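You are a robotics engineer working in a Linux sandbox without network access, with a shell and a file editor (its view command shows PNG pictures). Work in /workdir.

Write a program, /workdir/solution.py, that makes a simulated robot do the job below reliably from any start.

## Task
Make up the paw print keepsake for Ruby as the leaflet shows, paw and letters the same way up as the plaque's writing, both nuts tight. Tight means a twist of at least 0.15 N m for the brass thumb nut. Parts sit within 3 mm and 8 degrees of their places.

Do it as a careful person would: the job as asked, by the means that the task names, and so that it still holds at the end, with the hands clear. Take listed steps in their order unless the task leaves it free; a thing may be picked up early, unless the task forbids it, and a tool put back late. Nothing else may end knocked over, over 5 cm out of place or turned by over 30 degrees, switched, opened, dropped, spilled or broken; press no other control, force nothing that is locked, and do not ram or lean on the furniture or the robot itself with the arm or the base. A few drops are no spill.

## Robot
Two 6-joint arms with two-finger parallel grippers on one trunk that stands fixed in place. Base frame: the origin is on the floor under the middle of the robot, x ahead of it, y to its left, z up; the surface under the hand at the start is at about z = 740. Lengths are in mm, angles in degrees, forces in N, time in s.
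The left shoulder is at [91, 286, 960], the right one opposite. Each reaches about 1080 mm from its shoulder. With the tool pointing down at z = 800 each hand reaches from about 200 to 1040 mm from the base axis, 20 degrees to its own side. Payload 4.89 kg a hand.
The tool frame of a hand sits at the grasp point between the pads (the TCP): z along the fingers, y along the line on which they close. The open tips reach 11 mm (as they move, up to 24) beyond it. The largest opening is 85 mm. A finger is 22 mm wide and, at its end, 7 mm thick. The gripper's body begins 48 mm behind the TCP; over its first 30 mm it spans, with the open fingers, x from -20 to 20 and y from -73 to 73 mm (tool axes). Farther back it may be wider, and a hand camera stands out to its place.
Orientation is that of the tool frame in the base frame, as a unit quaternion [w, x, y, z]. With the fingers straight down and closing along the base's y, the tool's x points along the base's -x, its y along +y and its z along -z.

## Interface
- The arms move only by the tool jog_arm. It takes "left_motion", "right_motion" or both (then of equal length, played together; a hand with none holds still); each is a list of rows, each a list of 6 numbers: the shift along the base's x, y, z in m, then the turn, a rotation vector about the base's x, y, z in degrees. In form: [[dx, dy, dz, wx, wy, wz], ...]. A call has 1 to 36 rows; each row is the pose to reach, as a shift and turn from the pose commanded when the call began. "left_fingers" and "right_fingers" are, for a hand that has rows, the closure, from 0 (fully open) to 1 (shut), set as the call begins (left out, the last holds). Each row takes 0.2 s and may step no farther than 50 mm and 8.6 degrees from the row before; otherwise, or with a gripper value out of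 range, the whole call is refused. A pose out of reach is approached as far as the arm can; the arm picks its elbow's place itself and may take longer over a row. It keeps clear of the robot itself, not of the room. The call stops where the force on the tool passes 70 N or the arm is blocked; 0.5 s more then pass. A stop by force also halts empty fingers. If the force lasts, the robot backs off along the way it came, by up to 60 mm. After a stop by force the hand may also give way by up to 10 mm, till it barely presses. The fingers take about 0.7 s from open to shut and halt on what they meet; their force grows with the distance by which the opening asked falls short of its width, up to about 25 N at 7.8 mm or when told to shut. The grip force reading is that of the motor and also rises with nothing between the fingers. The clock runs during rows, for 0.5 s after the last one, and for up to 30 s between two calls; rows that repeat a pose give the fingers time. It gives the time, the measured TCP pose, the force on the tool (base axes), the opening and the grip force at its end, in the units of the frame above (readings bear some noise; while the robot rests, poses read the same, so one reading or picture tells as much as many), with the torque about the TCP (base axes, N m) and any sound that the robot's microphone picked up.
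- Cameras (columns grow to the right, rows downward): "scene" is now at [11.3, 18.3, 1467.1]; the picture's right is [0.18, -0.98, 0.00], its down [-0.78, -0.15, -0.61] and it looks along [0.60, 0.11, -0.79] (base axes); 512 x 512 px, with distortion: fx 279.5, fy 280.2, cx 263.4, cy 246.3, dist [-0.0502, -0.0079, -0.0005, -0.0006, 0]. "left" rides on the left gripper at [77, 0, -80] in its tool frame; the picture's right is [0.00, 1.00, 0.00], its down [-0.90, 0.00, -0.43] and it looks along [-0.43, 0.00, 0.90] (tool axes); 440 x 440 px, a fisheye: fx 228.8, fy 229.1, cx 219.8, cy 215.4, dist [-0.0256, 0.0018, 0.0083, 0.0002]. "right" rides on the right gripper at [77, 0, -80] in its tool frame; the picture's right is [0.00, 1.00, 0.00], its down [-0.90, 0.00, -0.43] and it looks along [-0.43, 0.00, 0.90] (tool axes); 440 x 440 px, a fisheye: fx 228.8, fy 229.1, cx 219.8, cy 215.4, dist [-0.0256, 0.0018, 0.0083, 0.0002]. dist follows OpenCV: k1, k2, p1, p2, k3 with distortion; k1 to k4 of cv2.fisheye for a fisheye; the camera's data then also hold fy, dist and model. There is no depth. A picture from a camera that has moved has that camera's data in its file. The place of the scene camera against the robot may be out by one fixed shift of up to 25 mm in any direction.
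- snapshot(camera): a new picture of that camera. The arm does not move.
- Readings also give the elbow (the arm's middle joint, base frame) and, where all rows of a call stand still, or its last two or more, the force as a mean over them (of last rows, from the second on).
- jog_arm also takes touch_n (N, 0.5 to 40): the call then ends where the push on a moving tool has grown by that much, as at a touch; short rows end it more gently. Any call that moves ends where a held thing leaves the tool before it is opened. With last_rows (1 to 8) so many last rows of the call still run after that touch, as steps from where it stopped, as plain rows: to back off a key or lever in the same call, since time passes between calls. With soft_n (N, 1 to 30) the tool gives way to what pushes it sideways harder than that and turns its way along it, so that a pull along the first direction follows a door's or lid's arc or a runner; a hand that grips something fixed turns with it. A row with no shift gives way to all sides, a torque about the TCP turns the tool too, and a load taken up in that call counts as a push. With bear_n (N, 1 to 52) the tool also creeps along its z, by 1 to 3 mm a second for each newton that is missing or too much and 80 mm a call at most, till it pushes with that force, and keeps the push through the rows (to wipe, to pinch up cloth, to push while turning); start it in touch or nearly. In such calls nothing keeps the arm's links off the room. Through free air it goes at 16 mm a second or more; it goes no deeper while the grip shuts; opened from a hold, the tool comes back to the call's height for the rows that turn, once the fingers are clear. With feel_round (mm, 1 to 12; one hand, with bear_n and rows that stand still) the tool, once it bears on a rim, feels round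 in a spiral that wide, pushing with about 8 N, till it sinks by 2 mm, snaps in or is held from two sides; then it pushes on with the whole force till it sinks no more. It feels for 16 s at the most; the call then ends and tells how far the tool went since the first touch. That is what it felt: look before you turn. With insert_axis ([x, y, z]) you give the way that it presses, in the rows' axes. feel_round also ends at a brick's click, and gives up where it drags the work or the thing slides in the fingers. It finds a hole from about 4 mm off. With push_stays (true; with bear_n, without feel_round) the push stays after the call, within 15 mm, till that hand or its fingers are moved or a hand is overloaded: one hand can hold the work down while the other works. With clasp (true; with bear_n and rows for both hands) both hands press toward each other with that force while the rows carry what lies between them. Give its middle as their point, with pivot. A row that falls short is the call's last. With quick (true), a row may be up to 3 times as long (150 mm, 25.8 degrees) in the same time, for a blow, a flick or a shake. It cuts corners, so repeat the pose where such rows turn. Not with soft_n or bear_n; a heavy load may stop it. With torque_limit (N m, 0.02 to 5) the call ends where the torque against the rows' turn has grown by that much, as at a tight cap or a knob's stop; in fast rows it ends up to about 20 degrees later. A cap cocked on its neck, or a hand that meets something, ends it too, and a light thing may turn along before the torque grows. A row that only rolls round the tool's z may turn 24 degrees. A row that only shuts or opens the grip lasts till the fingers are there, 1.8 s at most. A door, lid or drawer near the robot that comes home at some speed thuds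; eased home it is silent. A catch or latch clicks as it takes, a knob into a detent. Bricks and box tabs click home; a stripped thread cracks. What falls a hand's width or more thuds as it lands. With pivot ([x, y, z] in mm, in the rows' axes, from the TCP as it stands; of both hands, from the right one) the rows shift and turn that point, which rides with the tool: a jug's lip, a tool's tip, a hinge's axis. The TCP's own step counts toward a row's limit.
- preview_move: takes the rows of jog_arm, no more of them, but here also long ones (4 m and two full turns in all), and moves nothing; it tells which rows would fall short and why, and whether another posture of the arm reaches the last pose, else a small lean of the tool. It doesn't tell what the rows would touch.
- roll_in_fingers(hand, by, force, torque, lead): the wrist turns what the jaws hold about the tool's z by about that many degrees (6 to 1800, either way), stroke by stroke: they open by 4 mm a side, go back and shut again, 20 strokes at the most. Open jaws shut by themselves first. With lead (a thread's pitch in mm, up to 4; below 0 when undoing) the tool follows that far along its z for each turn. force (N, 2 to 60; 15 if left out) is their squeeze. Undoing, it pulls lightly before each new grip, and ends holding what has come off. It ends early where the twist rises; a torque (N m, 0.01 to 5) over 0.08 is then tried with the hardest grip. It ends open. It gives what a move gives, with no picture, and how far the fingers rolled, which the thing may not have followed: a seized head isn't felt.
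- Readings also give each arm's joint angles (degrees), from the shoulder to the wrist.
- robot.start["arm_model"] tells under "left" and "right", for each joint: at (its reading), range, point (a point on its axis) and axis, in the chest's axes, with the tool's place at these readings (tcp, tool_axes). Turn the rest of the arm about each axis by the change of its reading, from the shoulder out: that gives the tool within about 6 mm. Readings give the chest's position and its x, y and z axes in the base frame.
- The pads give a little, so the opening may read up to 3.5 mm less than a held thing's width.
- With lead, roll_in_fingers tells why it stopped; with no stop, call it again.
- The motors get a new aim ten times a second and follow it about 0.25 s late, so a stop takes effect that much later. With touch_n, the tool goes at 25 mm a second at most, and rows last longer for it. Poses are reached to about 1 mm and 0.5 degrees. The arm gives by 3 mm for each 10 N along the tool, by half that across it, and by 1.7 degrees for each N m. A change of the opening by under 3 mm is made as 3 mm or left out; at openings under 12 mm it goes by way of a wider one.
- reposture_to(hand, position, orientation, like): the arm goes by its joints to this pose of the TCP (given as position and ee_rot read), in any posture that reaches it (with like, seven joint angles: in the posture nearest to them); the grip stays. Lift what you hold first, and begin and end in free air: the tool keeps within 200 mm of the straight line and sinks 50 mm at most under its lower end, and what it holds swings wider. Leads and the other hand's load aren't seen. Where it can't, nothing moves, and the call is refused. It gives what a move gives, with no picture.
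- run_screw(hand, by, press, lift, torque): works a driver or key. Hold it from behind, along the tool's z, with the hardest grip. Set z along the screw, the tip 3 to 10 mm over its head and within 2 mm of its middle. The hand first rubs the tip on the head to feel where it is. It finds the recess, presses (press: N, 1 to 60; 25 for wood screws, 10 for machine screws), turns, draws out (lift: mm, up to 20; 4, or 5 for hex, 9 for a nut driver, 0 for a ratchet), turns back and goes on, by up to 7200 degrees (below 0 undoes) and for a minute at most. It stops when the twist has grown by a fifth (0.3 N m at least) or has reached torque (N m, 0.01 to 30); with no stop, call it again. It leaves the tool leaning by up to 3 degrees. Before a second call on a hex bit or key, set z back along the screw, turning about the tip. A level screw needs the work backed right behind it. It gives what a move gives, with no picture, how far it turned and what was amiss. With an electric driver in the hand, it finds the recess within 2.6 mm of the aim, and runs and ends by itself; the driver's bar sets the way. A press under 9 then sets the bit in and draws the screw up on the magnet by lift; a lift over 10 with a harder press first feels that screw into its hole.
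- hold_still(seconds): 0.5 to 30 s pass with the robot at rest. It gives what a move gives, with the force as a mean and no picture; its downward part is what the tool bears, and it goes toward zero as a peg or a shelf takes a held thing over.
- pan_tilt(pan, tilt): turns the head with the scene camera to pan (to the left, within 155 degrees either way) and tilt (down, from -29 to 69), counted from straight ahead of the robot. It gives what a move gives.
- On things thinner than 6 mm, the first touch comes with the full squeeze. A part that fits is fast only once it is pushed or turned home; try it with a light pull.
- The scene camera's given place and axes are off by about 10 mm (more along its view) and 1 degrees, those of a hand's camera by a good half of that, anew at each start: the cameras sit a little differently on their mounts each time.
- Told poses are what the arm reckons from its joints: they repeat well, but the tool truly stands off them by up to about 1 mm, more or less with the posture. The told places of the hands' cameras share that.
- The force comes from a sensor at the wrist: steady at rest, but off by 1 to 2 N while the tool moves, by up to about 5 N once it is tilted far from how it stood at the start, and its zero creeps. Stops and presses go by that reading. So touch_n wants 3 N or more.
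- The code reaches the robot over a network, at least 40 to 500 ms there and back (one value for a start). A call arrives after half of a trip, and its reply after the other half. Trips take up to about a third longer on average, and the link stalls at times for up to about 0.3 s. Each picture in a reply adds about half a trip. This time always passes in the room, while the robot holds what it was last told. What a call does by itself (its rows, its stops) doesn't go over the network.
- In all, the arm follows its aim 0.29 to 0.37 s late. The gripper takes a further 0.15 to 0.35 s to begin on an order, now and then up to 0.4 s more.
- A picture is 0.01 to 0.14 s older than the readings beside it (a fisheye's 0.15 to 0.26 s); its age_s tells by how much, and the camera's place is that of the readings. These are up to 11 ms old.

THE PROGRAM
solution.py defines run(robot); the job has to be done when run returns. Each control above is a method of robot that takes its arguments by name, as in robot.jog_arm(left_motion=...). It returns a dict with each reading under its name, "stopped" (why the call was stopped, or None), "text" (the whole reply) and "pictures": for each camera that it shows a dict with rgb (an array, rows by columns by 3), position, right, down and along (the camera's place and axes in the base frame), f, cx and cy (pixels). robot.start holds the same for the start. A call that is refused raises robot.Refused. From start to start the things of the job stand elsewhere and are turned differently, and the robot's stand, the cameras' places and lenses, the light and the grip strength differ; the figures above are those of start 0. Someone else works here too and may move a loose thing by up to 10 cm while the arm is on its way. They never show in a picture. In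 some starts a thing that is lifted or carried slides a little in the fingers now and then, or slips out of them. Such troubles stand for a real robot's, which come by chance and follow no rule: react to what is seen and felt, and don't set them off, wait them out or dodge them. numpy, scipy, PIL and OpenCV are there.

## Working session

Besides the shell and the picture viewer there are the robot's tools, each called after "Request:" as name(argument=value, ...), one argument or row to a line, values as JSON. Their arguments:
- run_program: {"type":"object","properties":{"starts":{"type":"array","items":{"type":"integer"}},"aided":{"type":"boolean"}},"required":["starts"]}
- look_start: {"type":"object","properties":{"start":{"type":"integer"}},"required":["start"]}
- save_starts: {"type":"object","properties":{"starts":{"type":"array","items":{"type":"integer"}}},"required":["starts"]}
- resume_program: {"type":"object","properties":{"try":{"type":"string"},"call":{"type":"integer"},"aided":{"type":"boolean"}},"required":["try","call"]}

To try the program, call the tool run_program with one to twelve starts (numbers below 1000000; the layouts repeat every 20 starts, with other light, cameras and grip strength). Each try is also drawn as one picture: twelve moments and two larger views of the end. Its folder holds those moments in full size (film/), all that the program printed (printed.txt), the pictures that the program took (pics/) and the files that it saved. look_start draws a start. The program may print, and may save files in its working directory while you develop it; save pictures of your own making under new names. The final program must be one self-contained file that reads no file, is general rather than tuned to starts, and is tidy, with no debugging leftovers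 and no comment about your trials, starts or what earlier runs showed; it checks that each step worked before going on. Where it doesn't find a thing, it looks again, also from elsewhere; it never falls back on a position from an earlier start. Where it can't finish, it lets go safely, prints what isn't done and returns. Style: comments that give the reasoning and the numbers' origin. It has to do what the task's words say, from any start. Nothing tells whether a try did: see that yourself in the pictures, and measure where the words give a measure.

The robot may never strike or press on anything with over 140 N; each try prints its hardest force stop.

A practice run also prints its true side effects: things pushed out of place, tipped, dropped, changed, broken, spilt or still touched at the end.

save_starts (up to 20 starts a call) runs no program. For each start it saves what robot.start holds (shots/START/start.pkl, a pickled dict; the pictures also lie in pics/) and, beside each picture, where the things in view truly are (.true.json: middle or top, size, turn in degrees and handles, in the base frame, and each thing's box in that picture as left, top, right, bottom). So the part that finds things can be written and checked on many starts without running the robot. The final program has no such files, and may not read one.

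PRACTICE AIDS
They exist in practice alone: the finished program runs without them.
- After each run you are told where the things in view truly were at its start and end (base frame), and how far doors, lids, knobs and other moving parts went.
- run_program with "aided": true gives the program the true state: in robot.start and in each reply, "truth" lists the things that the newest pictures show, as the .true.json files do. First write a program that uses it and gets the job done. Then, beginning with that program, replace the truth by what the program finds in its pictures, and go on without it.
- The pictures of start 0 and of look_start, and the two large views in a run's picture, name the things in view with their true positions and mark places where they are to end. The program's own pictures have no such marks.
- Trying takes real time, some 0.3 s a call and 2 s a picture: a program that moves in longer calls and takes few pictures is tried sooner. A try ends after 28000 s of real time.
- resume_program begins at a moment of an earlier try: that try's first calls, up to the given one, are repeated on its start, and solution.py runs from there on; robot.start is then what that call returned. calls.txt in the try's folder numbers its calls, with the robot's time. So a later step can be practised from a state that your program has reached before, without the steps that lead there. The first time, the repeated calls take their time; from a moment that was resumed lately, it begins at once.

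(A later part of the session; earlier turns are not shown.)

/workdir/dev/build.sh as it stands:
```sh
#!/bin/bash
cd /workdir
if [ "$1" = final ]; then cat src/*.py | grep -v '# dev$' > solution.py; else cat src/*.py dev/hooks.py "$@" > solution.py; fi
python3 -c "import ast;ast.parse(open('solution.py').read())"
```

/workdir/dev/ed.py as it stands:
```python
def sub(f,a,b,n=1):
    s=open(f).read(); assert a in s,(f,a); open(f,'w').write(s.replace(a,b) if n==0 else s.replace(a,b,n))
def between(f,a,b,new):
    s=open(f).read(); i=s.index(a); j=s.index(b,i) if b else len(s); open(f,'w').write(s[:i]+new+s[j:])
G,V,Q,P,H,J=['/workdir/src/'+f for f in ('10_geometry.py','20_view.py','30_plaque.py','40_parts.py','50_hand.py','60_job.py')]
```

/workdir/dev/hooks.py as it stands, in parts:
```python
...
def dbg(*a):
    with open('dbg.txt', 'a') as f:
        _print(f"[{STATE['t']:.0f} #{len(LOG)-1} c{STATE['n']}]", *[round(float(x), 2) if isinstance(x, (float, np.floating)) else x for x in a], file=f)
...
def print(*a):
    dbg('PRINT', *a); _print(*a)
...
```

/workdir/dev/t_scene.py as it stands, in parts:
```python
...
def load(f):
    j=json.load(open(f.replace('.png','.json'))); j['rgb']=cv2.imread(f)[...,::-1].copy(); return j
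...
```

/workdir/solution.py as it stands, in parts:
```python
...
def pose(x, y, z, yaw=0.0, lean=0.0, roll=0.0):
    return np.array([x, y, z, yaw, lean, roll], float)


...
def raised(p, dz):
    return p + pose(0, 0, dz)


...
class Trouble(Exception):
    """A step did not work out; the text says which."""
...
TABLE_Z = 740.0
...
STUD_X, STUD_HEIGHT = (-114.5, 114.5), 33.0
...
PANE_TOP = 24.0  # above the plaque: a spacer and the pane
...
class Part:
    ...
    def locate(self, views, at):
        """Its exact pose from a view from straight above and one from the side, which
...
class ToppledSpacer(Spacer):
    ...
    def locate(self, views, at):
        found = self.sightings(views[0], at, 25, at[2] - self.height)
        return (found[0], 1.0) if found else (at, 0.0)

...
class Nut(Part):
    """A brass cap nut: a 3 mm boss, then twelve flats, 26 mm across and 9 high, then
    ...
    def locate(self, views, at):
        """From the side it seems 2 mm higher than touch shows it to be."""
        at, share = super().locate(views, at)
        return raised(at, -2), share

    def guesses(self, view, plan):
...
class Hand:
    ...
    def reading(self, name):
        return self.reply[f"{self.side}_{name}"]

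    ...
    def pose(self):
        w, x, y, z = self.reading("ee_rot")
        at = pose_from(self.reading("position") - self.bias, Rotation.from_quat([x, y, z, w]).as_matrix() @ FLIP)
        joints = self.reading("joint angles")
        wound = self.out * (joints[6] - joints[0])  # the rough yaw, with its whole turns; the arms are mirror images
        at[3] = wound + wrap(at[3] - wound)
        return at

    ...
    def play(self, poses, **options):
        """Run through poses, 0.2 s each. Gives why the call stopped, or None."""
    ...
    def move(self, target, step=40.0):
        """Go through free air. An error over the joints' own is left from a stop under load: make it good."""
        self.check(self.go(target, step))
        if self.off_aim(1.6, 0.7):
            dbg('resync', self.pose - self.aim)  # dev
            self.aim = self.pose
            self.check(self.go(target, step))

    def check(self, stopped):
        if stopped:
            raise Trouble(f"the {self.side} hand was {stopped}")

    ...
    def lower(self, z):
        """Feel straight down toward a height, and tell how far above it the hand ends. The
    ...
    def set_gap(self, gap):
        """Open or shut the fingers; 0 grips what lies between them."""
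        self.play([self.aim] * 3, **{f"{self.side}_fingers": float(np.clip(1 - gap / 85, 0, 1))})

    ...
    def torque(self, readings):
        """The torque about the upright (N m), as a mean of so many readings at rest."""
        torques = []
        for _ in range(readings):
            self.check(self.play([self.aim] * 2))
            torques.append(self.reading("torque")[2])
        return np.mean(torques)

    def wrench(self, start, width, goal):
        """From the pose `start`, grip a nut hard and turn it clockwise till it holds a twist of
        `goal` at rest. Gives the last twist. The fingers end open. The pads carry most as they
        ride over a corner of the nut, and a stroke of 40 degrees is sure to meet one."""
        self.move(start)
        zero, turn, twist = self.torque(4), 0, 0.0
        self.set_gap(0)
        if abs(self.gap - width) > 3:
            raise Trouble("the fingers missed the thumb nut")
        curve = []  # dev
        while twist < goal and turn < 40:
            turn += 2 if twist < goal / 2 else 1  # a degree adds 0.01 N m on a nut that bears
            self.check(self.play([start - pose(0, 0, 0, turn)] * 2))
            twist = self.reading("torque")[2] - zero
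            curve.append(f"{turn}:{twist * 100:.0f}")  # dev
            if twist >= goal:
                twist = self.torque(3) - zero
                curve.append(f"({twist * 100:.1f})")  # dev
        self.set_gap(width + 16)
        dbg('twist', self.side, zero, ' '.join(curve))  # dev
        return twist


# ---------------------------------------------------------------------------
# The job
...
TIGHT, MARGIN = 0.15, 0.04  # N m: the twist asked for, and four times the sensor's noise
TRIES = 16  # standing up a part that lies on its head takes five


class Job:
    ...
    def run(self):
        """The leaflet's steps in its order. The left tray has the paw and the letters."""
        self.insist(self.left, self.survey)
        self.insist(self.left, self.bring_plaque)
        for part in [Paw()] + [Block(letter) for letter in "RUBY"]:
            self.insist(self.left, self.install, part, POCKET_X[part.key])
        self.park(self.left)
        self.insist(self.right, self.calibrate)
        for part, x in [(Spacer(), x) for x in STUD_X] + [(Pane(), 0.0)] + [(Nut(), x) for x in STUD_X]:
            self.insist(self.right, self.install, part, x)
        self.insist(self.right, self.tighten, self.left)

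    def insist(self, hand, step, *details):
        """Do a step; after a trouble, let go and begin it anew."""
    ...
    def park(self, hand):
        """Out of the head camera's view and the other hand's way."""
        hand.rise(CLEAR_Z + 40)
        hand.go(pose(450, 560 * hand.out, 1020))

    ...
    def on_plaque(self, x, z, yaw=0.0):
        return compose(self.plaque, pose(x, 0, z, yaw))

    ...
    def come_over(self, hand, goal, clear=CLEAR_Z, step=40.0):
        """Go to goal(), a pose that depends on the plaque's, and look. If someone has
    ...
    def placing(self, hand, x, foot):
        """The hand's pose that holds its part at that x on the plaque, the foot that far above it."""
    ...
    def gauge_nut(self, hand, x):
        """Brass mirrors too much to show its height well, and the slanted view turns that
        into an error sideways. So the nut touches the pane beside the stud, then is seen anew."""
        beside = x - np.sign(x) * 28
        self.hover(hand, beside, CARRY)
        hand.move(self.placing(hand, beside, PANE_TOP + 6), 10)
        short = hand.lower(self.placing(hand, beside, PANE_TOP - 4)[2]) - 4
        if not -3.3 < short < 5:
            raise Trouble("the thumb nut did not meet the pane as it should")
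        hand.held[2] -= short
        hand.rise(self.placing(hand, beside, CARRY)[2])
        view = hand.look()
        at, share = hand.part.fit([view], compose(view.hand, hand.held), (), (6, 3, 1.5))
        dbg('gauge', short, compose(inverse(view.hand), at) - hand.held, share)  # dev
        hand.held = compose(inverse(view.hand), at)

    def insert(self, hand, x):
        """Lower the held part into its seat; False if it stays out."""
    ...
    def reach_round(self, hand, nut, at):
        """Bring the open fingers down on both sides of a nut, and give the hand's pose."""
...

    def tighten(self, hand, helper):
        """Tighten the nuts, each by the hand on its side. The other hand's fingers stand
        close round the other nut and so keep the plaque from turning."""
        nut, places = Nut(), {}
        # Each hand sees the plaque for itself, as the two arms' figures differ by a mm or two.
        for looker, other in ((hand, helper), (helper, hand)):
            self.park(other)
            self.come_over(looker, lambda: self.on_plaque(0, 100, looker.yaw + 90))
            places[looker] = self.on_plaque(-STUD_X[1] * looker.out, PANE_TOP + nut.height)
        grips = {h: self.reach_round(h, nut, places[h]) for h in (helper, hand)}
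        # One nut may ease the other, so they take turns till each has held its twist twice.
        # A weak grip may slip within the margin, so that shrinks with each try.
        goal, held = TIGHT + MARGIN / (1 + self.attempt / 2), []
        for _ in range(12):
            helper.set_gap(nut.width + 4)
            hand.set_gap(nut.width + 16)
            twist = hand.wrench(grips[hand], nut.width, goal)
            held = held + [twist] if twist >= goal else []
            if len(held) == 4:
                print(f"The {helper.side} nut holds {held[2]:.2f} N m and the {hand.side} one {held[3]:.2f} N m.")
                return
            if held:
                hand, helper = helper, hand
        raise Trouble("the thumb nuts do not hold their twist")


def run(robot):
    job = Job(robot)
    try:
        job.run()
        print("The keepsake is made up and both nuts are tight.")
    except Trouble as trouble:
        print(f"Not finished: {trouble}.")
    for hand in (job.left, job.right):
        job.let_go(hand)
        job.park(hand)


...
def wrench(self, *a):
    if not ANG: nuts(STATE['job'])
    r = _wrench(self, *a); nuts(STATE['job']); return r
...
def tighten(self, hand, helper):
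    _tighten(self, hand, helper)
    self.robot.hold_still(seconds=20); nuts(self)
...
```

```bash
cd /workdir; for s in 353 345 407; do echo == $s; grep -E "STATE|PRINT" runs/049_start$s/dbg.txt | sed -E "s/.*STATE \[\('left', (-?[0-9]+), [0-9.]+\), \('right', (-?[0-9]+).*paw \[(.*)\] \[\[.*/\1,\2,p\3/; s/.*PRINT (.{0,25}).*/|\1|/" | tr '\n' ' '; echo; done; grep -E "twist |STATE|PRINT" runs/049_start407/dbg.txt | cut -c1-330 | sed -n 11,36p; tail -3 runs/049_start349/calls.txt
```

```text
== 353
13,18,p1.0 13,23,p1.0 13,26,p1.0 13,29,p1.0 12,31,p1.0 12,33,p1.0 12,34,p1.0 12,36,p1.0 12,37,p1.0 13,38,p1.0 13,41,p1.0 12,43,p1.0 12,45,p1.0 |Try 1 of 16: the thumb nu| 12,47,p1.0 12,49,p1.0 21,49,p1.0 26,49,p1.0 30,49,p1.0 33,49,p1.0 33,48,p1.0 34,49,p1.0 35,49,p1.0 36,49,p1.0 35,50,p1.0 35,51,p1.0 |Try 2 of 16: the thumb nu| 35,53,p1.0 35,54,p1.0 35,54,p1.0 36,54,p1.0 37,54,p1.0 37,54,p1.0 38,54,p1.0 38,54,p1.0 38,54,p2.0 39,54,p1.0 39,55,p1.0 39,55,p1.0 |Try 3 of 16: the thumb nu| 38,55,p2.0 38,55,p2.0 40,56,p1.0 39,56,p1.0 40,56,p1.0 |The right nut holds 0.17 | 40,56,p1.0 |The keepsake is made up a| 
== 345
12,19,p0.0 13,24,p0.0 12,27,p1.0 12,30,p0.0 12,31,p0.0 20,32,p0.0 25,31,p0.0 28,31,p0.0 30,31,p0.0 33,31,p0.0 35,31,p0.0 36,31,p0.0 38,31,p0.0 |Try 1 of 16: the thumb nu| 37,32,p1.0 38,35,p0.0 38,36,p0.0 38,35,p0.0 38,37,p0.0 38,37,p0.0 39,37,p0.0 40,37,p0.0 40,42,p0.0 39,45,p0.0 39,48,p0.0 39,50,p0.0 |Try 2 of 16: the thumb nu| 39,50,p1.0 42,50,p0.0 46,50,p0.0 49,50,p0.0 49,50,p0.0 49,50,p0.0 49,50,p0.0 49,50,p0.0 |The left nut holds 0.19 N| 49,50,p0.0 |The keepsake is made up a| 
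== 407
|Try 1 of 16: the right ha| |Try 2 of 16: the right ha| |Try 1 of 16: the right ha| |Try 2 of 16: the thumb nu| |Try 3 of 16: the thumb nu| |Try 4 of 16: the right ha| |Try 5 of 16: the thumb nu| |Try 6 of 16: the right ha| |Try 7 of 16: the thumb nu| -2,86,p1.0 -1,96,p1.0 -1,101,p1.0 -1,104,p0.0 -2,106,p1.0 -2,109,p1.0 -2,112,p1.0 8,113,p1.0 9,113,p0.0 9,115,p1.0 12,114,p1.0 16,114,p1.0 20,114,p1.0 |Try 1 of 16: the thumb nu| 19,115,p1.0 22,115,p1.0 22,116,p1.0 23,116,p1.0 |The right nut holds 0.18 | 23,116,p1.0 |The keepsake is made up a| 
[1372 #124 c599] screw 720 0.1 [ 0.49 -0.2  -1.97 46.    0.62  0.01] 527.0 40.3 the twist at the wrist rose to the torque asked for
[1430 #129 c629] STATE [('left', -2, 784.0), ('right', 86, 784.0)] [776.0, 784.0] -94.0 paw [1.0] [[760.0, 776.0], [760.0, 776.0]]
[1507 #129 c692] twist right 0.04 2:2 4:8 6:14 7:16 8:16 9:16 10:18 11:16 12:20 (8.5) 14:22 (10.8) 15:22 (12.2) 16:25 (8.8) 18:20 (9.2) 20:20 (14.8) 21:22 (10.2) 22:22 (9.5) 23:18 24:18 25:16 26:14 27:11 28:18 29:14 30:14 31:14 32:12 33:14 34:12 35:8 37:8 39:5 41:-1
[1507 #129 c694] STATE [('left', -1, 784.0), ('right', 96, 784.0)] [776.0, 784.0] -94.0 paw [1.0] [[760.0, 776.0], [760.0, 776.0]]
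[1599 #129 c769] twist right 0.03 2:10 3:13 4:11 5:11 6:9 8:7 10:5 12:1 14:9 16:15 17:17 18:19 (10.0) 19:20 (13.7) 20:26 (13.0) 21:25 (12.3) 22:21 (13.3) 23:25 (15.7) 24:20 (10.3) 25:19 (12.0) 26:20 (11.7) 27:21 (10.3) 28:18 29:20 (8.3) 31:14 32:16 33:16 34:14 35:12 36:13 37:12 38:11 39:10 40:10
[1599 #129 c771] STATE [('left', -1, 784.0), ('right', 101, 784.0)] [776.0, 784.0] -94.0 paw [1.0] [[760.0, 776.0], [760.0, 776.0]]
[1688 #129 c842] twist right 0.01 2:17 3:17 4:14 5:16 6:14 7:14 8:14 9:13 10:11 11:9 13:9 15:3 17:4 19:14 20:12 21:18 22:23 (12.1) 23:28 (14.1) 24:23 (18.4) 25:27 (17.1) 26:22 (13.7) 27:23 (13.7) 28:24 (12.8) 29:18 30:19 31:16 32:22 (13.1) 33:20 (14.1) 34:18 35:19 36:19 37:15 38:14 39:16 40:15
[1688 #129 c844] STATE [('left', -1, 784.0), ('right', 104, 784.0)] [776.0, 784.0] -94.0 paw [0.0] [[760.0, 776.0], [760.0, 776.0]]
[1769 #129 c909] twist right 0.04 2:17 3:16 4:14 5:16 6:15 7:14 8:14 9:13 10:12 11:9 13:10 14:7 16:7 18:5 20:0 22:4 24:12 25:13 26:18 27:22 (11.9) 28:22 (12.2) 29:19 (12.3) 30:22 (14.3) 31:20 (11.6) 32:23 (13.6) 33:20 (11.9) 34:17 35:19 (9.2) 37:16 38:15 39:17 40:11
[1769 #129 c911] STATE [('left', -2, 784.0), ('right', 106, 784.0)] [776.0, 784.0] -95.0 paw [1.0] [[760.0, 776.0], [760.0, 776.0]]
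[1873 #129 c996] twist right 0.03 2:21 (13.9) 3:21 (14.6) 4:22 (14.3) 5:21 (13.2) 6:18 7:15 8:16 9:15 10:16 11:14 12:15 13:12 14:13 15:12 16:10 17:10 18:8 20:4 22:2 24:2 26:7 28:14 29:18 30:20 (11.6) 31:25 (14.3) 32:27 (16.6) 33:25 (15.3) 34:25 (13.9) 35:19 (10.6) 36:21 (11.9) 37:20 (11.9) 38:22 (12.9) 39:20 (12.6) 40:17
[1873 #129 c998] STATE [('left', -2, 784.0), ('right', 109, 784.0)] [776.0, 784.0] -95.0 paw [1.0] [[760.0, 776.0], [760.0, 776.0]]
[1982 #129 c1087] twist right 0.01 2:27 (16.1) 3:25 (17.1) 4:25 (16.4) 5:28 (18.4) 6:23 (16.4) 7:23 (15.1) 8:20 (17.1) 9:20 (13.7) 10:21 (16.4) 11:18 12:21 (16.1) 13:17 14:17 15:17 16:15 17:16 18:13 19:12 20:12 21:10 22:10 23:9 25:8 27:3 29:7 31:16 32:21 (14.4) 33:24 (16.4) 34:24 (15.1) 35:28 (16.8) 36:28 (15.8) 37:24 (20.1)
[1982 #129 c1089] STATE [('left', -2, 784.0), ('right', 112, 784.0)] [776.0, 784.0] -95.0 paw [1.0] [[760.0, 776.0], [760.0, 776.0]]
[2069 #129 c1160] twist left 0.01 2:5 4:0 6:9 8:17 9:16 10:17 11:16 12:20 (9.3) 14:23 (10.3) 15:24 (8.7) 17:25 (10.3) 18:22 (12.3) 19:23 (11.7) 20:21 (11.3) 21:21 (16.7) 22:20 (10.3) 23:21 (12.7) 24:18 25:18 26:17 27:13 28:17 29:16 30:16 31:14 32:13 33:15 34:10 35:12 36:8 38:9 40:8
[2069 #129 c1162] STATE [('left', 8, 784.0), ('right', 113, 784.0)] [776.0, 784.0] -94.0 paw [1.0] [[760.0, 776.0], [760.0, 776.0]]
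[2112 #129 c1195] twist left 0.01 2:14 3:15 4:12 5:11 6:11 7:8 9:9 11:7 13:3 15:8 17:12 18:15 19:20 (13.3) 20:21 (14.3) 21:26 (20.0)
[2112 #129 c1197] STATE [('left', 9, 784.0), ('right', 113, 784.0)] [776.0, 784.0] -94.0 paw [0.0] [[760.0, 776.0], [760.0, 776.0]]
[2219 #129 c1284] twist right 0.01 2:18 3:20 (14.5) 4:24 (16.5) 5:26 (16.5) 6:26 (18.5) 7:28 (18.8) 8:24 (15.8) 9:22 (17.2) 10:22 (16.2) 11:22 (15.2) 12:18 13:18 14:20 (17.2) 15:16 16:18 17:16 18:14 19:16 20:14 21:12 22:12 23:12 24:10 25:8 27:6 29:2 31:6 33:14 34:20 (14.5) 35:22 (15.5) 36:26 (17.2) 37:28 (17.8) 38:20 (20.2)
[2219 #129 c1286] STATE [('left', 9, 784.0), ('right', 115, 784.0)] [776.0, 784.0] -94.0 paw [1.0] [[760.0, 776.0], [760.0, 776.0]]
[2312 #129 c1361] twist left -0.01 2:16 3:13 4:12 5:13 6:13 7:11 8:11 9:10 10:8 12:6 14:1 16:8 18:15 19:17 20:18 21:20 (16.3) 22:22 (13.0) 23:26 (13.7) 24:24 (14.3) 25:27 (15.3) 26:25 (13.7) 27:21 (16.0) 28:23 (14.0) 29:20 (8.7) 31:21 (13.0) 32:19 (11.3) 33:18 34:17 35:17 36:16 37:17 38:9 40:14
[2312 #129 c1363] STATE [('left', 12, 784.0), ('right', 114, 784.0)] [776.0, 784.0] -94.0 paw [1.0] [[760.0, 776.0], [760.0, 776.0]]
[2409 #129 c1442] twist left 0.01 2:19 (11.2) 3:18 4:18 5:15 6:15 7:14 8:15 9:14 10:12 11:11 12:9 14:8 16:4 18:2 20:3 22:13 23:13 24:16 25:21 (13.6) 26:24 (12.6) 27:23 (14.3) 28:26 (13.2) 29:24 (13.6) 30:23 (13.2) 31:19 (12.9) 32:19 (12.2) 33:20 (14.2) 34:19 (14.3) 35:20 (13.9) 36:15 37:17 38:14 39:15 40:14
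[2409 #129 c1444] STATE [('left', 16, 784.0), ('right', 114, 784.0)] [776.0, 784.0] -94.0 paw [1.0] [[760.0, 776.0], [760.0, 776.0]]
[2528 #129 c1542] twist left 0.0 2:19 (15.0) 3:22 (13.7) 4:22 (13.7) 5:21 (13.3) 6:19 (13.7) 7:19 (13.3) 8:18 9:17 10:15 11:16 12:15 13:15 14:15 15:14 16:11 17:12 18:8 20:7 22:3 24:1 26:12 27:14 28:19 (13.3) 29:22 (11.7) 30:26 (17.3) 31:24 (16.7) 32:24 (15.3) 33:24 (15.7) 34:23 (14.7) 35:24 (15.0) 36:22 (16.7) 37:23 (15.7) 38:21
[2528 #129 c1544] STATE [('left', 20, 784.0), ('right', 114, 784.0)] [776.0, 784.0] -94.0 paw [1.0] [[760.0, 776.0], [760.0, 776.0]]
633 1312.4 s jog_arm
634 1314.5 s jog_arm
635 1319.3 s jog_arm
```

```bash
cd /workdir; ls -ld --time-style=full-iso runs/049* runs/048* | cut -c30-; grep -n -v -E "track|follow|twist |STATE" runs/049_start407/dbg.txt | sed -n '/find pane/,$p' | cut -c1-210 | head -90
```

```text
 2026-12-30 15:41:57.792417020 +0000 runs/048_start353
 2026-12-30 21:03:21.777230387 +0000 runs/049_start345
 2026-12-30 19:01:58.960923210 +0000 runs/049_start348
 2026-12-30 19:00:52.956920426 +0000 runs/049_start349
 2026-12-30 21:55:00.324971251 +0000 runs/049_start353
 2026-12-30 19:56:16.593060611 +0000 runs/049_start401
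 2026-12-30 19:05:44.592932726 +0000 runs/049_start402
 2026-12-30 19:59:40.769069223 +0000 runs/049_start407
 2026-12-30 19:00:24.964919245 +0000 runs/049_start411
102:[464 #64 c254] find pane [('Pane', array([ 962.66, -165.64,  762.  ,   90.75]))]
103:[475 #66 c272] located pane [ 961.52 -165.95  761.77   90.79    0.      0.  ] 0.87 90.75 24 30.0
104:[485 #67 c277] gripped [ 0.02 -0.21  0.13] 0.63 [ 29.21   0.05 -27.8   -0.25 -24.    -0.1 ] 57.9
105:[488 #67 c278] STOP jog_arm stopped in row 6 (right hand): the held thing left the tool; the commanded pose is now the measured one
106:[488 #67 c278] PRINT Try 1 of 16: the right hand was stopped in row 6 (right hand): the held thing left the tool; the commanded pose is now the measured one.
107:[496 #68 c283] find pane [('Pane', array([ 962.35, -168.85,  762.  ,   90.85]))]
108:[505 #70 c301] located pane [ 961.78 -168.83  761.78   90.98    0.      0.  ] 0.81 90.85 24 30.0
109:[516 #71 c306] gripped [-0.7  -0.07 -0.04] 0.69 [ 29.23   0.18 -27.81  -0.13 -24.    -0.05] 57.9
110:[518 #71 c307] STOP jog_arm stopped in row 6 (right hand): the held thing left the tool; the commanded pose is now the measured one
111:[518 #71 c307] PRINT Try 2 of 16: the right hand was stopped in row 6 (right hand): the held thing left the tool; the commanded pose is now the measured one.
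112:[527 #72 c312] find pane [('Pane', array([ 962.87, -170.49,  762.  ,   91.13]))]
113:[536 #74 c330] located pane [ 962.69 -170.42  761.86   91.13    0.      0.  ] 0.83 91.13 24 30.0
114:[546 #75 c335] gripped [-0.24 -0.16  0.25] 0.55 [ 28.45   0.36 -27.46   0.14 -24.     0.06] 57.9
117:[554 #76 c338] hover [-0.01 -0.36 -0.47 -0.25 -0.25 -0.  ] 57.9
120:[556 #77 c340] hover [-0.04  0.11  0.14  0.08  0.07 -0.  ] 57.9
121:[567 #77 c346] lowered [ 0.29  0.48 -0.39 -0.13 -0.02  0.09] [1.2, 0.2, 0.8]
122:[584 #77 c347] felt [ 2.79 -0.02 -1.19 -1.02  0.47 -0.04] [1.2, 1.5, 3.4]
123:[590 #77 c350] resync [ 0.7   0.2  -1.5   1.09 -0.49 -0.07]
126:[592 #78 c352] seated pane [ 0.91 -0.11 -0.7  -0.35  0.2   0.  ]
127:[597 #79 c355] find nut [('Nut', array([ 856.37, -259.86,  756.  ,    0.  ])), ('Nut', array([ 857.36, -197.48,  756.  ,    0.  ]))]
128:[604 #81 c361] located nut [ 856.14 -260.12  755.36   90.      0.      0.  ] 0.62 90.0 0 0.0
129:[614 #82 c366] gripped [-0.59  1.32 -0.23] 0.49 [  1.23   0.17 -15.17   0.    -0.     0.  ] 26.9
132:[622 #83 c369] hover [ 0.49 -0.2  -0.   -0.   -0.   -0.  ] 26.9
133:[630 #84 c374] gauge -1.12 [-0.43  0.06 -0.   -0.    0.    0.  ] 0.81
136:[632 #85 c376] hover [ 0.04 -0.05 -0.    0.   -0.    0.  ] 26.9
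137:[646 #85 c385] lowered [-0.21 -0.21  0.07  0.25  0.16  0.  ] [-0.5, 0.2, 3.3]
138:[656 #85 c387] screw 180 0.1 [  -0.01    0.49   -0.33 -179.69   -0.19    0.07] 180.0 40.6 None
139:[707 #85 c391] screw 720 0.1 [   0.62   -0.84   -1.65 -180.5    -0.57    0.4 ] 720.0 40.3 None
140:[760 #85 c395] screw 720 0.1 [  -0.58   -0.74   -1.45 -180.02    0.49   -0.32] 720.0 40.3 None
144:[818 #86 c404] seated nut [ 0.32  0.37  0.    0.   -0.    0.  ]
145:[825 #87 c407] find nut [('Nut', array([ 857.5 , -197.24,  756.  ,    0.  ]))]
146:[832 #89 c413] located nut [ 855.25 -196.64  753.68   90.      0.      0.  ] 0.42 90.0 0 0.0
147:[842 #90 c418] gripped [ 0.39  0.34 -0.1 ] 0.52 [  0.3   -0.26 -15.17   0.    -0.    -0.  ] 26.9
148:[848 #90 c420] STOP jog_arm stopped in row 18 (right hand): the held thing left the tool; the commanded pose is now the measured one
149:[848 #90 c420] PRINT Try 1 of 16: the right hand was stopped in row 18 (right hand): the held thing left the tool; the commanded pose is now the measured one.
150:[861 #91 c426] find nut []
151:[864 #92 c428] find nut [('Nut', array([725.71, -97.67, 756.  ,   0.  ]))]
152:[871 #94 c434] located nut [723.51 -94.44 748.36  90.     0.     0.  ] 0.42 90.0 0 0.0
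153:[882 #94 c438] PRINT Try 2 of 16: the thumb nut has to be set down for a better grip.
154:[913 #95 c449] find nut [('Nut', array([ 627.71, -215.14,  756.  ,    0.  ]))]
155:[920 #97 c455] located nut [ 627.17 -213.04  748.4    90.      0.      0.  ] 0.37 90.0 0 0.0
156:[930 #98 c460] gripped [0.21 0.47 0.  ] 0.52 [  0.63  -0.07 -15.17  -0.    -0.     0.  ] 25.9
159:[940 #99 c464] hover [ 1.06  0.03  0.   -0.   -0.    0.  ] 25.9
160:[945 #99 c466] PRINT Try 3 of 16: the thumb nut did not meet the pane as it should.
161:[972 #100 c476] find nut [('Nut', array([ 626.61, -258.39,  756.  ,    0.  ]))]
162:[979 #102 c482] located nut [ 627.6  -256.56  748.25   90.      0.      0.  ] 0.42 90.0 0 0.0
163:[989 #103 c487] gripped [-0.17  0.89  0.01] 0.56 [  0.5   -0.05 -15.17   0.    -0.     0.  ] 25.9
164:[996 #103 c489] STOP jog_arm stopped in row 16 (right hand): the held thing left the tool; the commanded pose is now the measured one
165:[996 #103 c489] PRINT Try 4 of 16: the right hand was stopped in row 16 (right hand): the held thing left the tool; the commanded pose is now the measured one.
166:[1006 #104 c494] find nut []
167:[1009 #105 c496] find nut []
168:[1012 #106 c498] find nut [('Nut', array([ 641.18, -169.45,  756.  ,    0.  ]))]
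169:[1020 #108 c504] located nut [ 639.95 -169.93  748.16   90.      0.      0.  ] 0.4 90.0 0 0.0
170:[1030 #109 c509] gripped [0.98 0.58 0.12] 0.49 [  0.49  -0.23 -15.17   0.    -0.    -0.  ] 25.9
173:[1040 #110 c513] hover [ 0.95  0.17  0.   -0.   -0.   -0.  ] 25.9
174:[1045 #110 c515] PRINT Try 5 of 16: the thumb nut did not meet the pane as it should.
175:[1072 #111 c525] find nut [('Nut', array([ 627.89, -212.1 ,  756.  ,    0.  ]))]
176:[1079 #113 c531] located nut [ 627.7  -209.85  748.     90.      0.      0.  ] 0.42 90.0 0 0.0
177:[1089 #114 c536] gripped [0.31 0.17 0.08] 0.5 [ -0.08   0.02 -15.17  -0.    -0.     0.  ] 25.9
178:[1096 #114 c538] STOP jog_arm stopped in row 18 (right hand): the held thing left the tool; the commanded pose is now the measured one
179:[1096 #114 c538] PRINT Try 6 of 16: the right hand was stopped in row 18 (right hand): the held thing left the tool; the commanded pose is now the measured one.
180:[1106 #115 c543] find nut [('Nut', array([ 655.35, -103.28,  756.  ,    0.  ]))]
181:[1113 #117 c549] located nut [ 655.3  -100.12  748.32   90.      0.      0.  ] 0.43 90.0 0 0.0
182:[1123 #117 c553] PRINT Try 7 of 16: the thumb nut has to be set down for a better grip.
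183:[1155 #118 c564] find nut [('Nut', array([ 625.43, -168.02,  756.  ,    0.  ]))]
184:[1162 #120 c570] located nut [ 628.07 -167.84  748.11   90.      0.      0.  ] 0.4 90.0 0 0.0
185:[1172 #121 c575] gripped [0.21 0.7  0.  ] 0.43 [  0.79   0.44 -15.17  -0.    -0.     0.  ] 26.9
188:[1182 #122 c579] hover [ 0.95 -0.43  0.    0.   -0.   -0.  ] 26.9
189:[1189 #123 c583] gauge -3.26 [-1.39 -0.27 -0.    0.   -0.   -0.  ] 0.88
192:[1191 #124 c585] hover [ 0.09 -0.04  0.    0.   -0.   -0.  ] 26.9
193:[1196 #124 c588] lowered [-0.05  0.05  0.09  0.24 -0.    0.16] [-0.1, 0.1, 1.4]
194:[1214 #124 c590] screw 180 0.1 [ 0.6   0.6  -0.4  -0.   -0.32 -0.33] 180.0 40.6 None
195:[1268 #124 c593] screw 720 0.1 [-1.01 -0.5  -1.57 -0.49  0.09 -0.89] 720.0 40.3 None
196:[1322 #124 c596] screw 720 0.1 [-0.51  0.   -1.47  0.25  0.73 -0.24] 720.0 40.3 None
200:[1380 #125 c604] seated nut [-0.15 -0.29  0.    0.   -0.    0.  ]
204:[1409 #128 c617] nut [ 0.18 -0.78]
206:[1422 #129 c623] nut [-0.47  0.74]
232:[2528 #129 c1544] PRINT Try 1 of 16: the thumb nuts do not hold their twist.
236:[2564 #132 c1561] nut [ 0.47 -0.7 ]
238:[2578 #133 c1567] nut [-0.86  0.82]
247:[2785 #133 c1736] PRINT The right nut holds 0.18 N m and the left one 0.18 N m.
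249:[2806 #133 c1739] PRINT The keepsake is made up and both nuts are tight.
```

View /workdir/runs/049_start407/film.png

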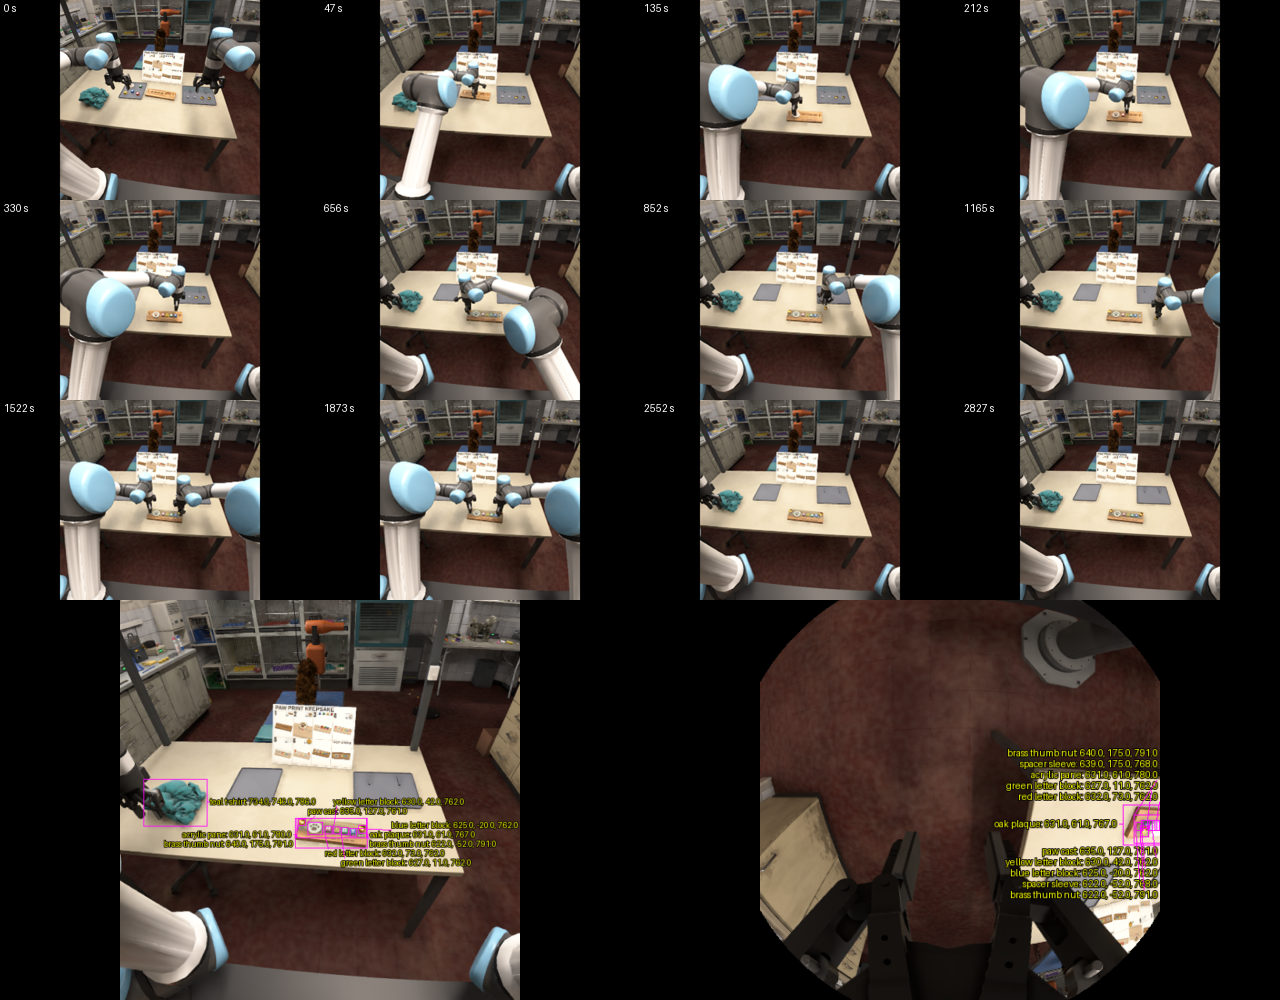

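```bash
cd /workdir; cat > dev/rest.py <<'E'
import re,sys
for s in sys.argv[1:]:
    rows={'left':[], 'right':[]}; first=None; last=None
    for l in open(f'runs/{s}/dbg.txt'):
        m=re.search(r'twist (left|right) (\S+) (.*)',l)
        if m and 'screw' not in l:
            rest=[float(x) for x in re.findall(r'\(([-\d.]+)\)',m[3])]; mov=[int(x) for x in re.findall(r':(-?\d+)',m[3])]
            pairs=[(int(a),float(b)) for a,b in re.findall(r':(-?\d+) \(([-\d.]+)\)',m[3])]
            last=(m[1],max(mov),max(rest or [0]),max([b for a,b in pairs if a>=22] or [0]),float(m[2]))
        m=re.search(r"STATE \[\('left', (-?\d+).*'right', (-?\d+)",l)
        if m:
            a={'left':int(m[1]),'right':int(m[2])}
            first=first or a
            if last: rows[last[0]].append(f"{a[last[0]]-first[last[0]]}:{last[1]}/{last[2]:.0f}/{last[3]:.0f}"); last=None
    print(s)
    for k,v in rows.items(): print(' ',k,' '.join(v))
E
python3 dev/rest.py 049_start353 049_start345 049_start407 049_start401 049_start348 049_start349 049_start402 049_start411; grep -ohE "twist (left|right) \S+" runs/049_start353/dbg.txt | awk '{printf "%s%s ", substr($2,1,1), $3}'
```

```text
049_start353
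  left 8:22/10/10 13:25/12/12 17:26/14/13 20:26/15/15 20:26/18/18 22:25/17/17 23:24/18/18 23:26/17/17 24:22/17/17 25:26/16/16 25:24/19/19 26:23/19/19 27:24/18/18 27:26/18/18
  right 5:24/11/11 8:22/11/11 11:24/13/13 13:24/15/15 15:23/13/13 16:25/15/15 18:23/15/15 19:26/17/17 20:24/16/16 23:23/12/12 25:22/13/13 27:23/15/14 29:22/14/14 31:26/18/18 31:24/18/18 32:23/16/16 33:23/18/17 35:22/14/14 36:24/17/17 36:25/18/18 36:24/21/21 36:24/17/17 37:22/16/16 37:24/18/18 37:23/16/16 37:23/17/17 38:21/17/0
049_start345
  left 8:22/11/11 13:26/14/13 16:23/18/13 18:25/14/14 21:24/16/15 23:24/16/16 24:25/18/18 26:27/18/18 26:19/18/0 27:25/17/16 28:25/18/18 30:27/15/15 34:24/16/16 37:24/16/16 37:21/17/0 37:26/19/19
  right 5:26/15/15 8:23/11/11 11:28/16/16 12:26/19/19 13:28/16/16 16:25/16/16 17:25/18/18 18:25/16/16 18:24/18/18 23:26/17/17 26:24/13/13 29:26/17/17 31:27/18/18 31:27/18/18 31:24/20/20 31:22/20/20
049_start407
  left 10:25/17/12 11:26/20/20 14:27/16/15 18:26/14/14 22:26/17/17 24:25/20/20 25:26/18/18
  right 10:25/15/12 15:26/16/16 18:28/18/18 20:23/14/14 23:27/17/17 26:28/20/20 29:28/20/19 29:26/18/17 30:24/18/17
049_start401
  left 20:37/17/17 28:36/19/19 29:28/20/20 30:33/19/19 31:31/21/21 31:30/20/20
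  right 14:35/18/18 19:32/20/20 27:37/19/19 33:33/16/16 34:34/19/19 35:32/20/20
049_start348
  left 15:42/20/20 15:31/20/20
  right 6:42/21/21 8:33/20/20
049_start349
  left 16:36/20/20 22:34/19/19
  right 19:42/25/25 20:43/19/19
049_start402
  left 16:42/20/20 19:35/24/24
  right 15:45/21/21 19:36/22/22
049_start411
  left 13:43/20/20 15:44/20/20
  right 13:42/20/20 14:28/19/19
r0.05 r0.04 r0.04 r0.03 r0.04 r0.03 r0.03 r0.03 r0.04 r0.04 r0.04 r0.03 r0.04 r0.02 l0.01 l0.0 l0.0 l0.01 l0.01 r0.03 l0.0 l0.01 r0.03 r0.03 r0.07 r0.04 r0.03 l0.01 l0.01 r0.04 l0.01 l0.01 r0.05 l0.02 r0.07 r0.08 r0.09 r0.07 l0.01 r0.07 l0.0 
```

```bash
cd /workdir; cat > /tmp/e.py <<'E'
exec(open('dev/ed.py').read())
between(H, "    def wrench(self, start, width, goal):", None, '''    def wrench(self, start, width, goal):
        """From the pose `start`, grip a nut hard and turn it clockwise, a degree or two at a time,
        till it holds a twist of `goal`. Gives the most that it held. The fingers end open.

        Just after a turn the twist reads up to twice as much as at rest, so only that at rest
        counts. The pads carry most as they ride over a corner; 40 degrees are sure to meet one."""
        self.move(start)
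        zero, turn, twist, held = self.torque(4), 0, 0.0, 0.0
        self.set_gap(0)
        if abs(self.gap - width) > 3:
            raise Trouble("the fingers missed the thumb nut")
        curve = []  # dev
        while held < goal and turn < 40:
            turn += 1 if twist > 0.8 * goal else 2
            self.check(self.play([start - pose(0, 0, 0, turn)] * 2))
            twist = self.reading("torque")[2] - zero
            curve.append(f"{turn}:{twist * 100:.0f}")  # dev
            if twist > 1.1 * goal:
                held = max(held, self.torque(3) - zero)
                curve.append(f"({held * 100:.1f})")  # dev
        self.set_gap(width + 16)
        dbg('twist', self.side, zero, ' '.join(curve))  # dev
        return held
''')
between(J, "    def tighten(self, hand, helper):", "\n\ndef run(robot):", '''    def tighten(self, first, second):
        """Tighten the nuts, each by the hand on its side, and give the lesser twist that they held.
        The other hand's fingers stand close round the other nut and so keep the plaque from turning."""
        nut, places, turns = Nut(), {}, [(first, second), (second, first)]
        # Each hand sees the plaque for itself, as the two arms' figures differ by a mm or two.
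        for hand, other in turns:
            self.park(other)
            self.come_over(hand, lambda: self.on_plaque(0, 100, hand.yaw + 90))
            places[hand] = self.on_plaque(-STUD_X[1] * hand.out, PANE_TOP + nut.height)
        grips = {hand: self.reach_round(hand, nut, places[hand]) for hand in (second, first)}
        # One nut may ease the other and a reading may err, so they take turns till each has held
        # three times. A weak grip slips round the nut, which gains a degree or two a stroke;
        # as such a grip can't hold the whole margin, that shrinks with each stroke that slips.
        slipped, held = dict.fromkeys(grips, 0), dict.fromkeys(grips, 0.0)
        for hand, other in turns * 3:
            other.set_gap(nut.width + 4)
            hand.set_gap(nut.width + 16)
            while slipped[hand] <= STROKES:
                goal = TIGHT + MARGIN * (1 - slipped[hand] / STROKES)
                twist = hand.wrench(grips[hand], nut.width, goal)
                held[hand] = max(held[hand], twist)
                if twist >= goal:
                    break
                slipped[hand] += 1
        for hand in grips:
            print(f"The {hand.side} nut held {held[hand]:.2f} N m at rest; {slipped[hand]} strokes slipped.")
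        return min(held.values())
''')
sub(J, '''        self.insist(self.right, self.tighten, self.left)
''', '''        if self.insist(self.right, self.tighten, self.left) < TIGHT:
            raise Trouble("a thumb nut has not shown that it is tight")
''')
sub(J, "TRIES = 16  # standing up a part that lies on its head takes five\n",
 "STROKES = 32  # a nut has about 30 degrees to go from its first bearing, by 1 a stroke at the least\nTRIES = 16  # standing up a part that lies on its head takes five\n")
sub(J, '''        short = hand.lower(self.placing(hand, beside, PANE_TOP - 4)[2]) - 4
        if not -3.3 < short < 5:
''', '''        short = hand.lower(self.placing(hand, beside, PANE_TOP - 6)[2]) - 6
        if abs(short) > 4.5:
''')
sub(P, '''        """From the side it seems 2 mm higher than touch shows it to be."""
        at, share = super().locate(views, at)
        return raised(at, -2), share
''', '''        """From the side it seems 2 mm higher than touch shows it to be; but it can't lie in the table."""
        at, share = super().locate(views, at)
        return raised(at, max(-2, TABLE_Z + self.height - at[2])), share
''')
E
python3 /tmp/e.py; grep -h "gauge" runs/04[29]_start*/dbg.txt runs/039_start*/dbg.txt | awk '{printf "%s ", $5}'; echo; grep -h "located nut" runs/04[29]_start*/dbg.txt runs/039_start*/dbg.txt | sed -E 's/.*nut \[ *\S+ +\S+ +(\S+).*/\1/' | tr '\n' ' '; dev/build.sh final; grep -n -E "dbg|# dev|self\.scores|self\.steps|curve" solution.py; awk 'length>130' solution.py | wc -l; wc solution.py
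```

```text
0.18 -1.08 -0.12 0.61 0.1 -0.36 -0.22 -0.12 0.38 1.99 1.02 0.72 0.92 -0.3 0.61 -1.78 0.15 -1.33 -1.1 0.41 -0.24 -0.25 0.56 0.8 -1.12 -3.26 1.32 -2.79 -1.13 -0.33 -0.54 0.31 1.28 0.64 -0.98 -2.76 -0.05 0.38 1.14 1.46 1.01 0.81 0.6 0.48 0.07 -0.09 0.61 -0.47 -0.04 -1.55 
755.62 755.13 756.02 756.45 755.42 755.97 755.88 755.73 756.66 757.66 756.62 756.66 756.44 755.62 756.12 753.76 755.59 754.09 755.75 756.06 756.12 755.99 756.11 757.37 755.36 753.68 748.36 748.4 748.25 748.16 748. 748.32 748.11 756.84 752.96 754. 755.49 750.33 755.49 756.03 756.23 756.64 756.53 754.65 753.32 755.46 756.13 756.36 756.5 755.82 756.68 755.91 755.84 756.32 756.09 756.76 755.62 755.91 754.88 1
 1494 10305 76342 solution.py
```

```bash
cd /workdir; awk 'length>125 {print FILENAME": "FNR": "length": "$0}' src/*.py | grep -v '# dev$'; cat > dev/mock_tight.py <<'E'
import sys, pickle; sys.path.insert(0,'/workdir')
import numpy as np, solution as S
start=pickle.load(open('shots/0/start.pkl','rb'))
for peak in (0.45,0.3,0.2):
    class R: pass
    r=R(); r.start=start
    job=S.Job(r); job.plaque=S.pose(580,60,760,-90); n=[0]
    for h in (job.left,job.right):
        h.st={'gap':85.,'yaw0':0}
        def play(poses,h=h,**o):
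            n[0]+=1; moved=abs(poses[-1][3]-h.aim[3])>0; h.aim=poses[-1].copy()
            f=o.get(h.side+'_fingers')
            if f is not None: h.st['gap']=max(26.,85*(1-f)); h.st['yaw0']=h.aim[3]
            t=0 if h.st['gap']>27 else peak*(1-((h.st['yaw0']-h.aim[3]-8)%30)/30)*(1 if moved else .6)
            h.reply=dict(h.reply); h.reply[h.side+'_torque']=[0,0,t+np.random.normal(0,.012)]; h.reply[h.side+'_finger_gap']=h.st['gap']
        h.play=play; h.off_aim=lambda *a:False; h.look=lambda:None; h.lower=lambda z,h=h:(h.aim.__setitem__(2,z),0)[1]
    job.come_over=lambda hand,goal:goal(); S.Nut.follow=lambda s,v,at:at
    print(peak, job.insist(job.right,job.tighten,job.left), n)
E
python3 dev/mock_tight.py; python3 - <<'E'
import ast,builtins,symtable
src=open('/workdir/solution.py').read(); t=ast.parse(src)
top=symtable.symtable(src,'s','exec'); g={s.get_name() for s in top.get_symbols() if s.is_assigned() or s.is_imported() or s.is_namespace()}
def walk(tb):
    for s in tb.get_symbols():
        if s.is_global() and s.is_referenced() and s.get_name() not in g and not hasattr(builtins,s.get_name()): print('undefined',tb.get_name(),s.get_name())
    for c in tb.get_children(): walk(c)
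walk(top)
names=[n.id for n in ast.walk(t) if isinstance(n,ast.Name) and isinstance(n.ctx,ast.Load)]+[n.attr for n in ast.walk(t) if isinstance(n,ast.Attribute) and isinstance(n.ctx,ast.Load)]
print('unused', [x for x in g if x not in names], [n.name for n in ast.walk(t) if isinstance(n,ast.FunctionDef) and n.name not in names and n.name!='__init__'], {n.attr for n in ast.walk(t) if isinstance(n,ast.Attribute) and isinstance(n.ctx,ast.Store) and n.attr not in names})
E
```

```text
src/40_parts.py: 179: 127:         return [max((self.fit([view], pose(*place, yaw), (), (6, 3, 1.5)) for yaw in range(0, 180, 30)), key=lambda f: f[1])[0]
src/40_parts.py: 275: 131:             return np.abs(tint(rgb.mean(1))).max() < 0.3 and stripes.max() > 0.7 * table and stripes.var() > 0.8 * light(rgb).var()
src/40_parts.py: 367: 126:             inside, *sides = [(np.abs(along) < 127) & (np.abs(across - y) < half) for y, half in ((0, 27), (-38, 5), (38, 5))]
src/50_hand.py: 140: 127:             if np.linalg.norm((to_base(self.pose, points) - to_base(target, points))[:, :2], axis=1).max() < 0.25 + 0.03 * run:
src/60_job.py: 214: 126:                 return found[self.attempt % len(found)] if left_at is None else min(found, key=lambda f: apart(f[1], left_at))
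src/60_job.py: 325: 129:         return min(map(turned, np.arange(0, 360, 360 if hand.part.symmetry == 360 else 180)), key=lambda p: abs(p[3] - hand.yaw))
The left nut held 0.27 N m at rest; 0 strokes slipped.
The right nut held 0.29 N m at rest; 0 strokes slipped.
0.45 0.27238189362700815 [106]
The left nut held 0.19 N m at rest; 4 strokes slipped.
The right nut held 0.20 N m at rest; 3 strokes slipped.
0.3 0.19493154251243275 [610]
The left nut held 0.15 N m at rest; 33 strokes slipped.
The right nut held 0.14 N m at rest; 33 strokes slipped.
0.2 0.14180839707141873 [3050]
unused [] [] set()
```

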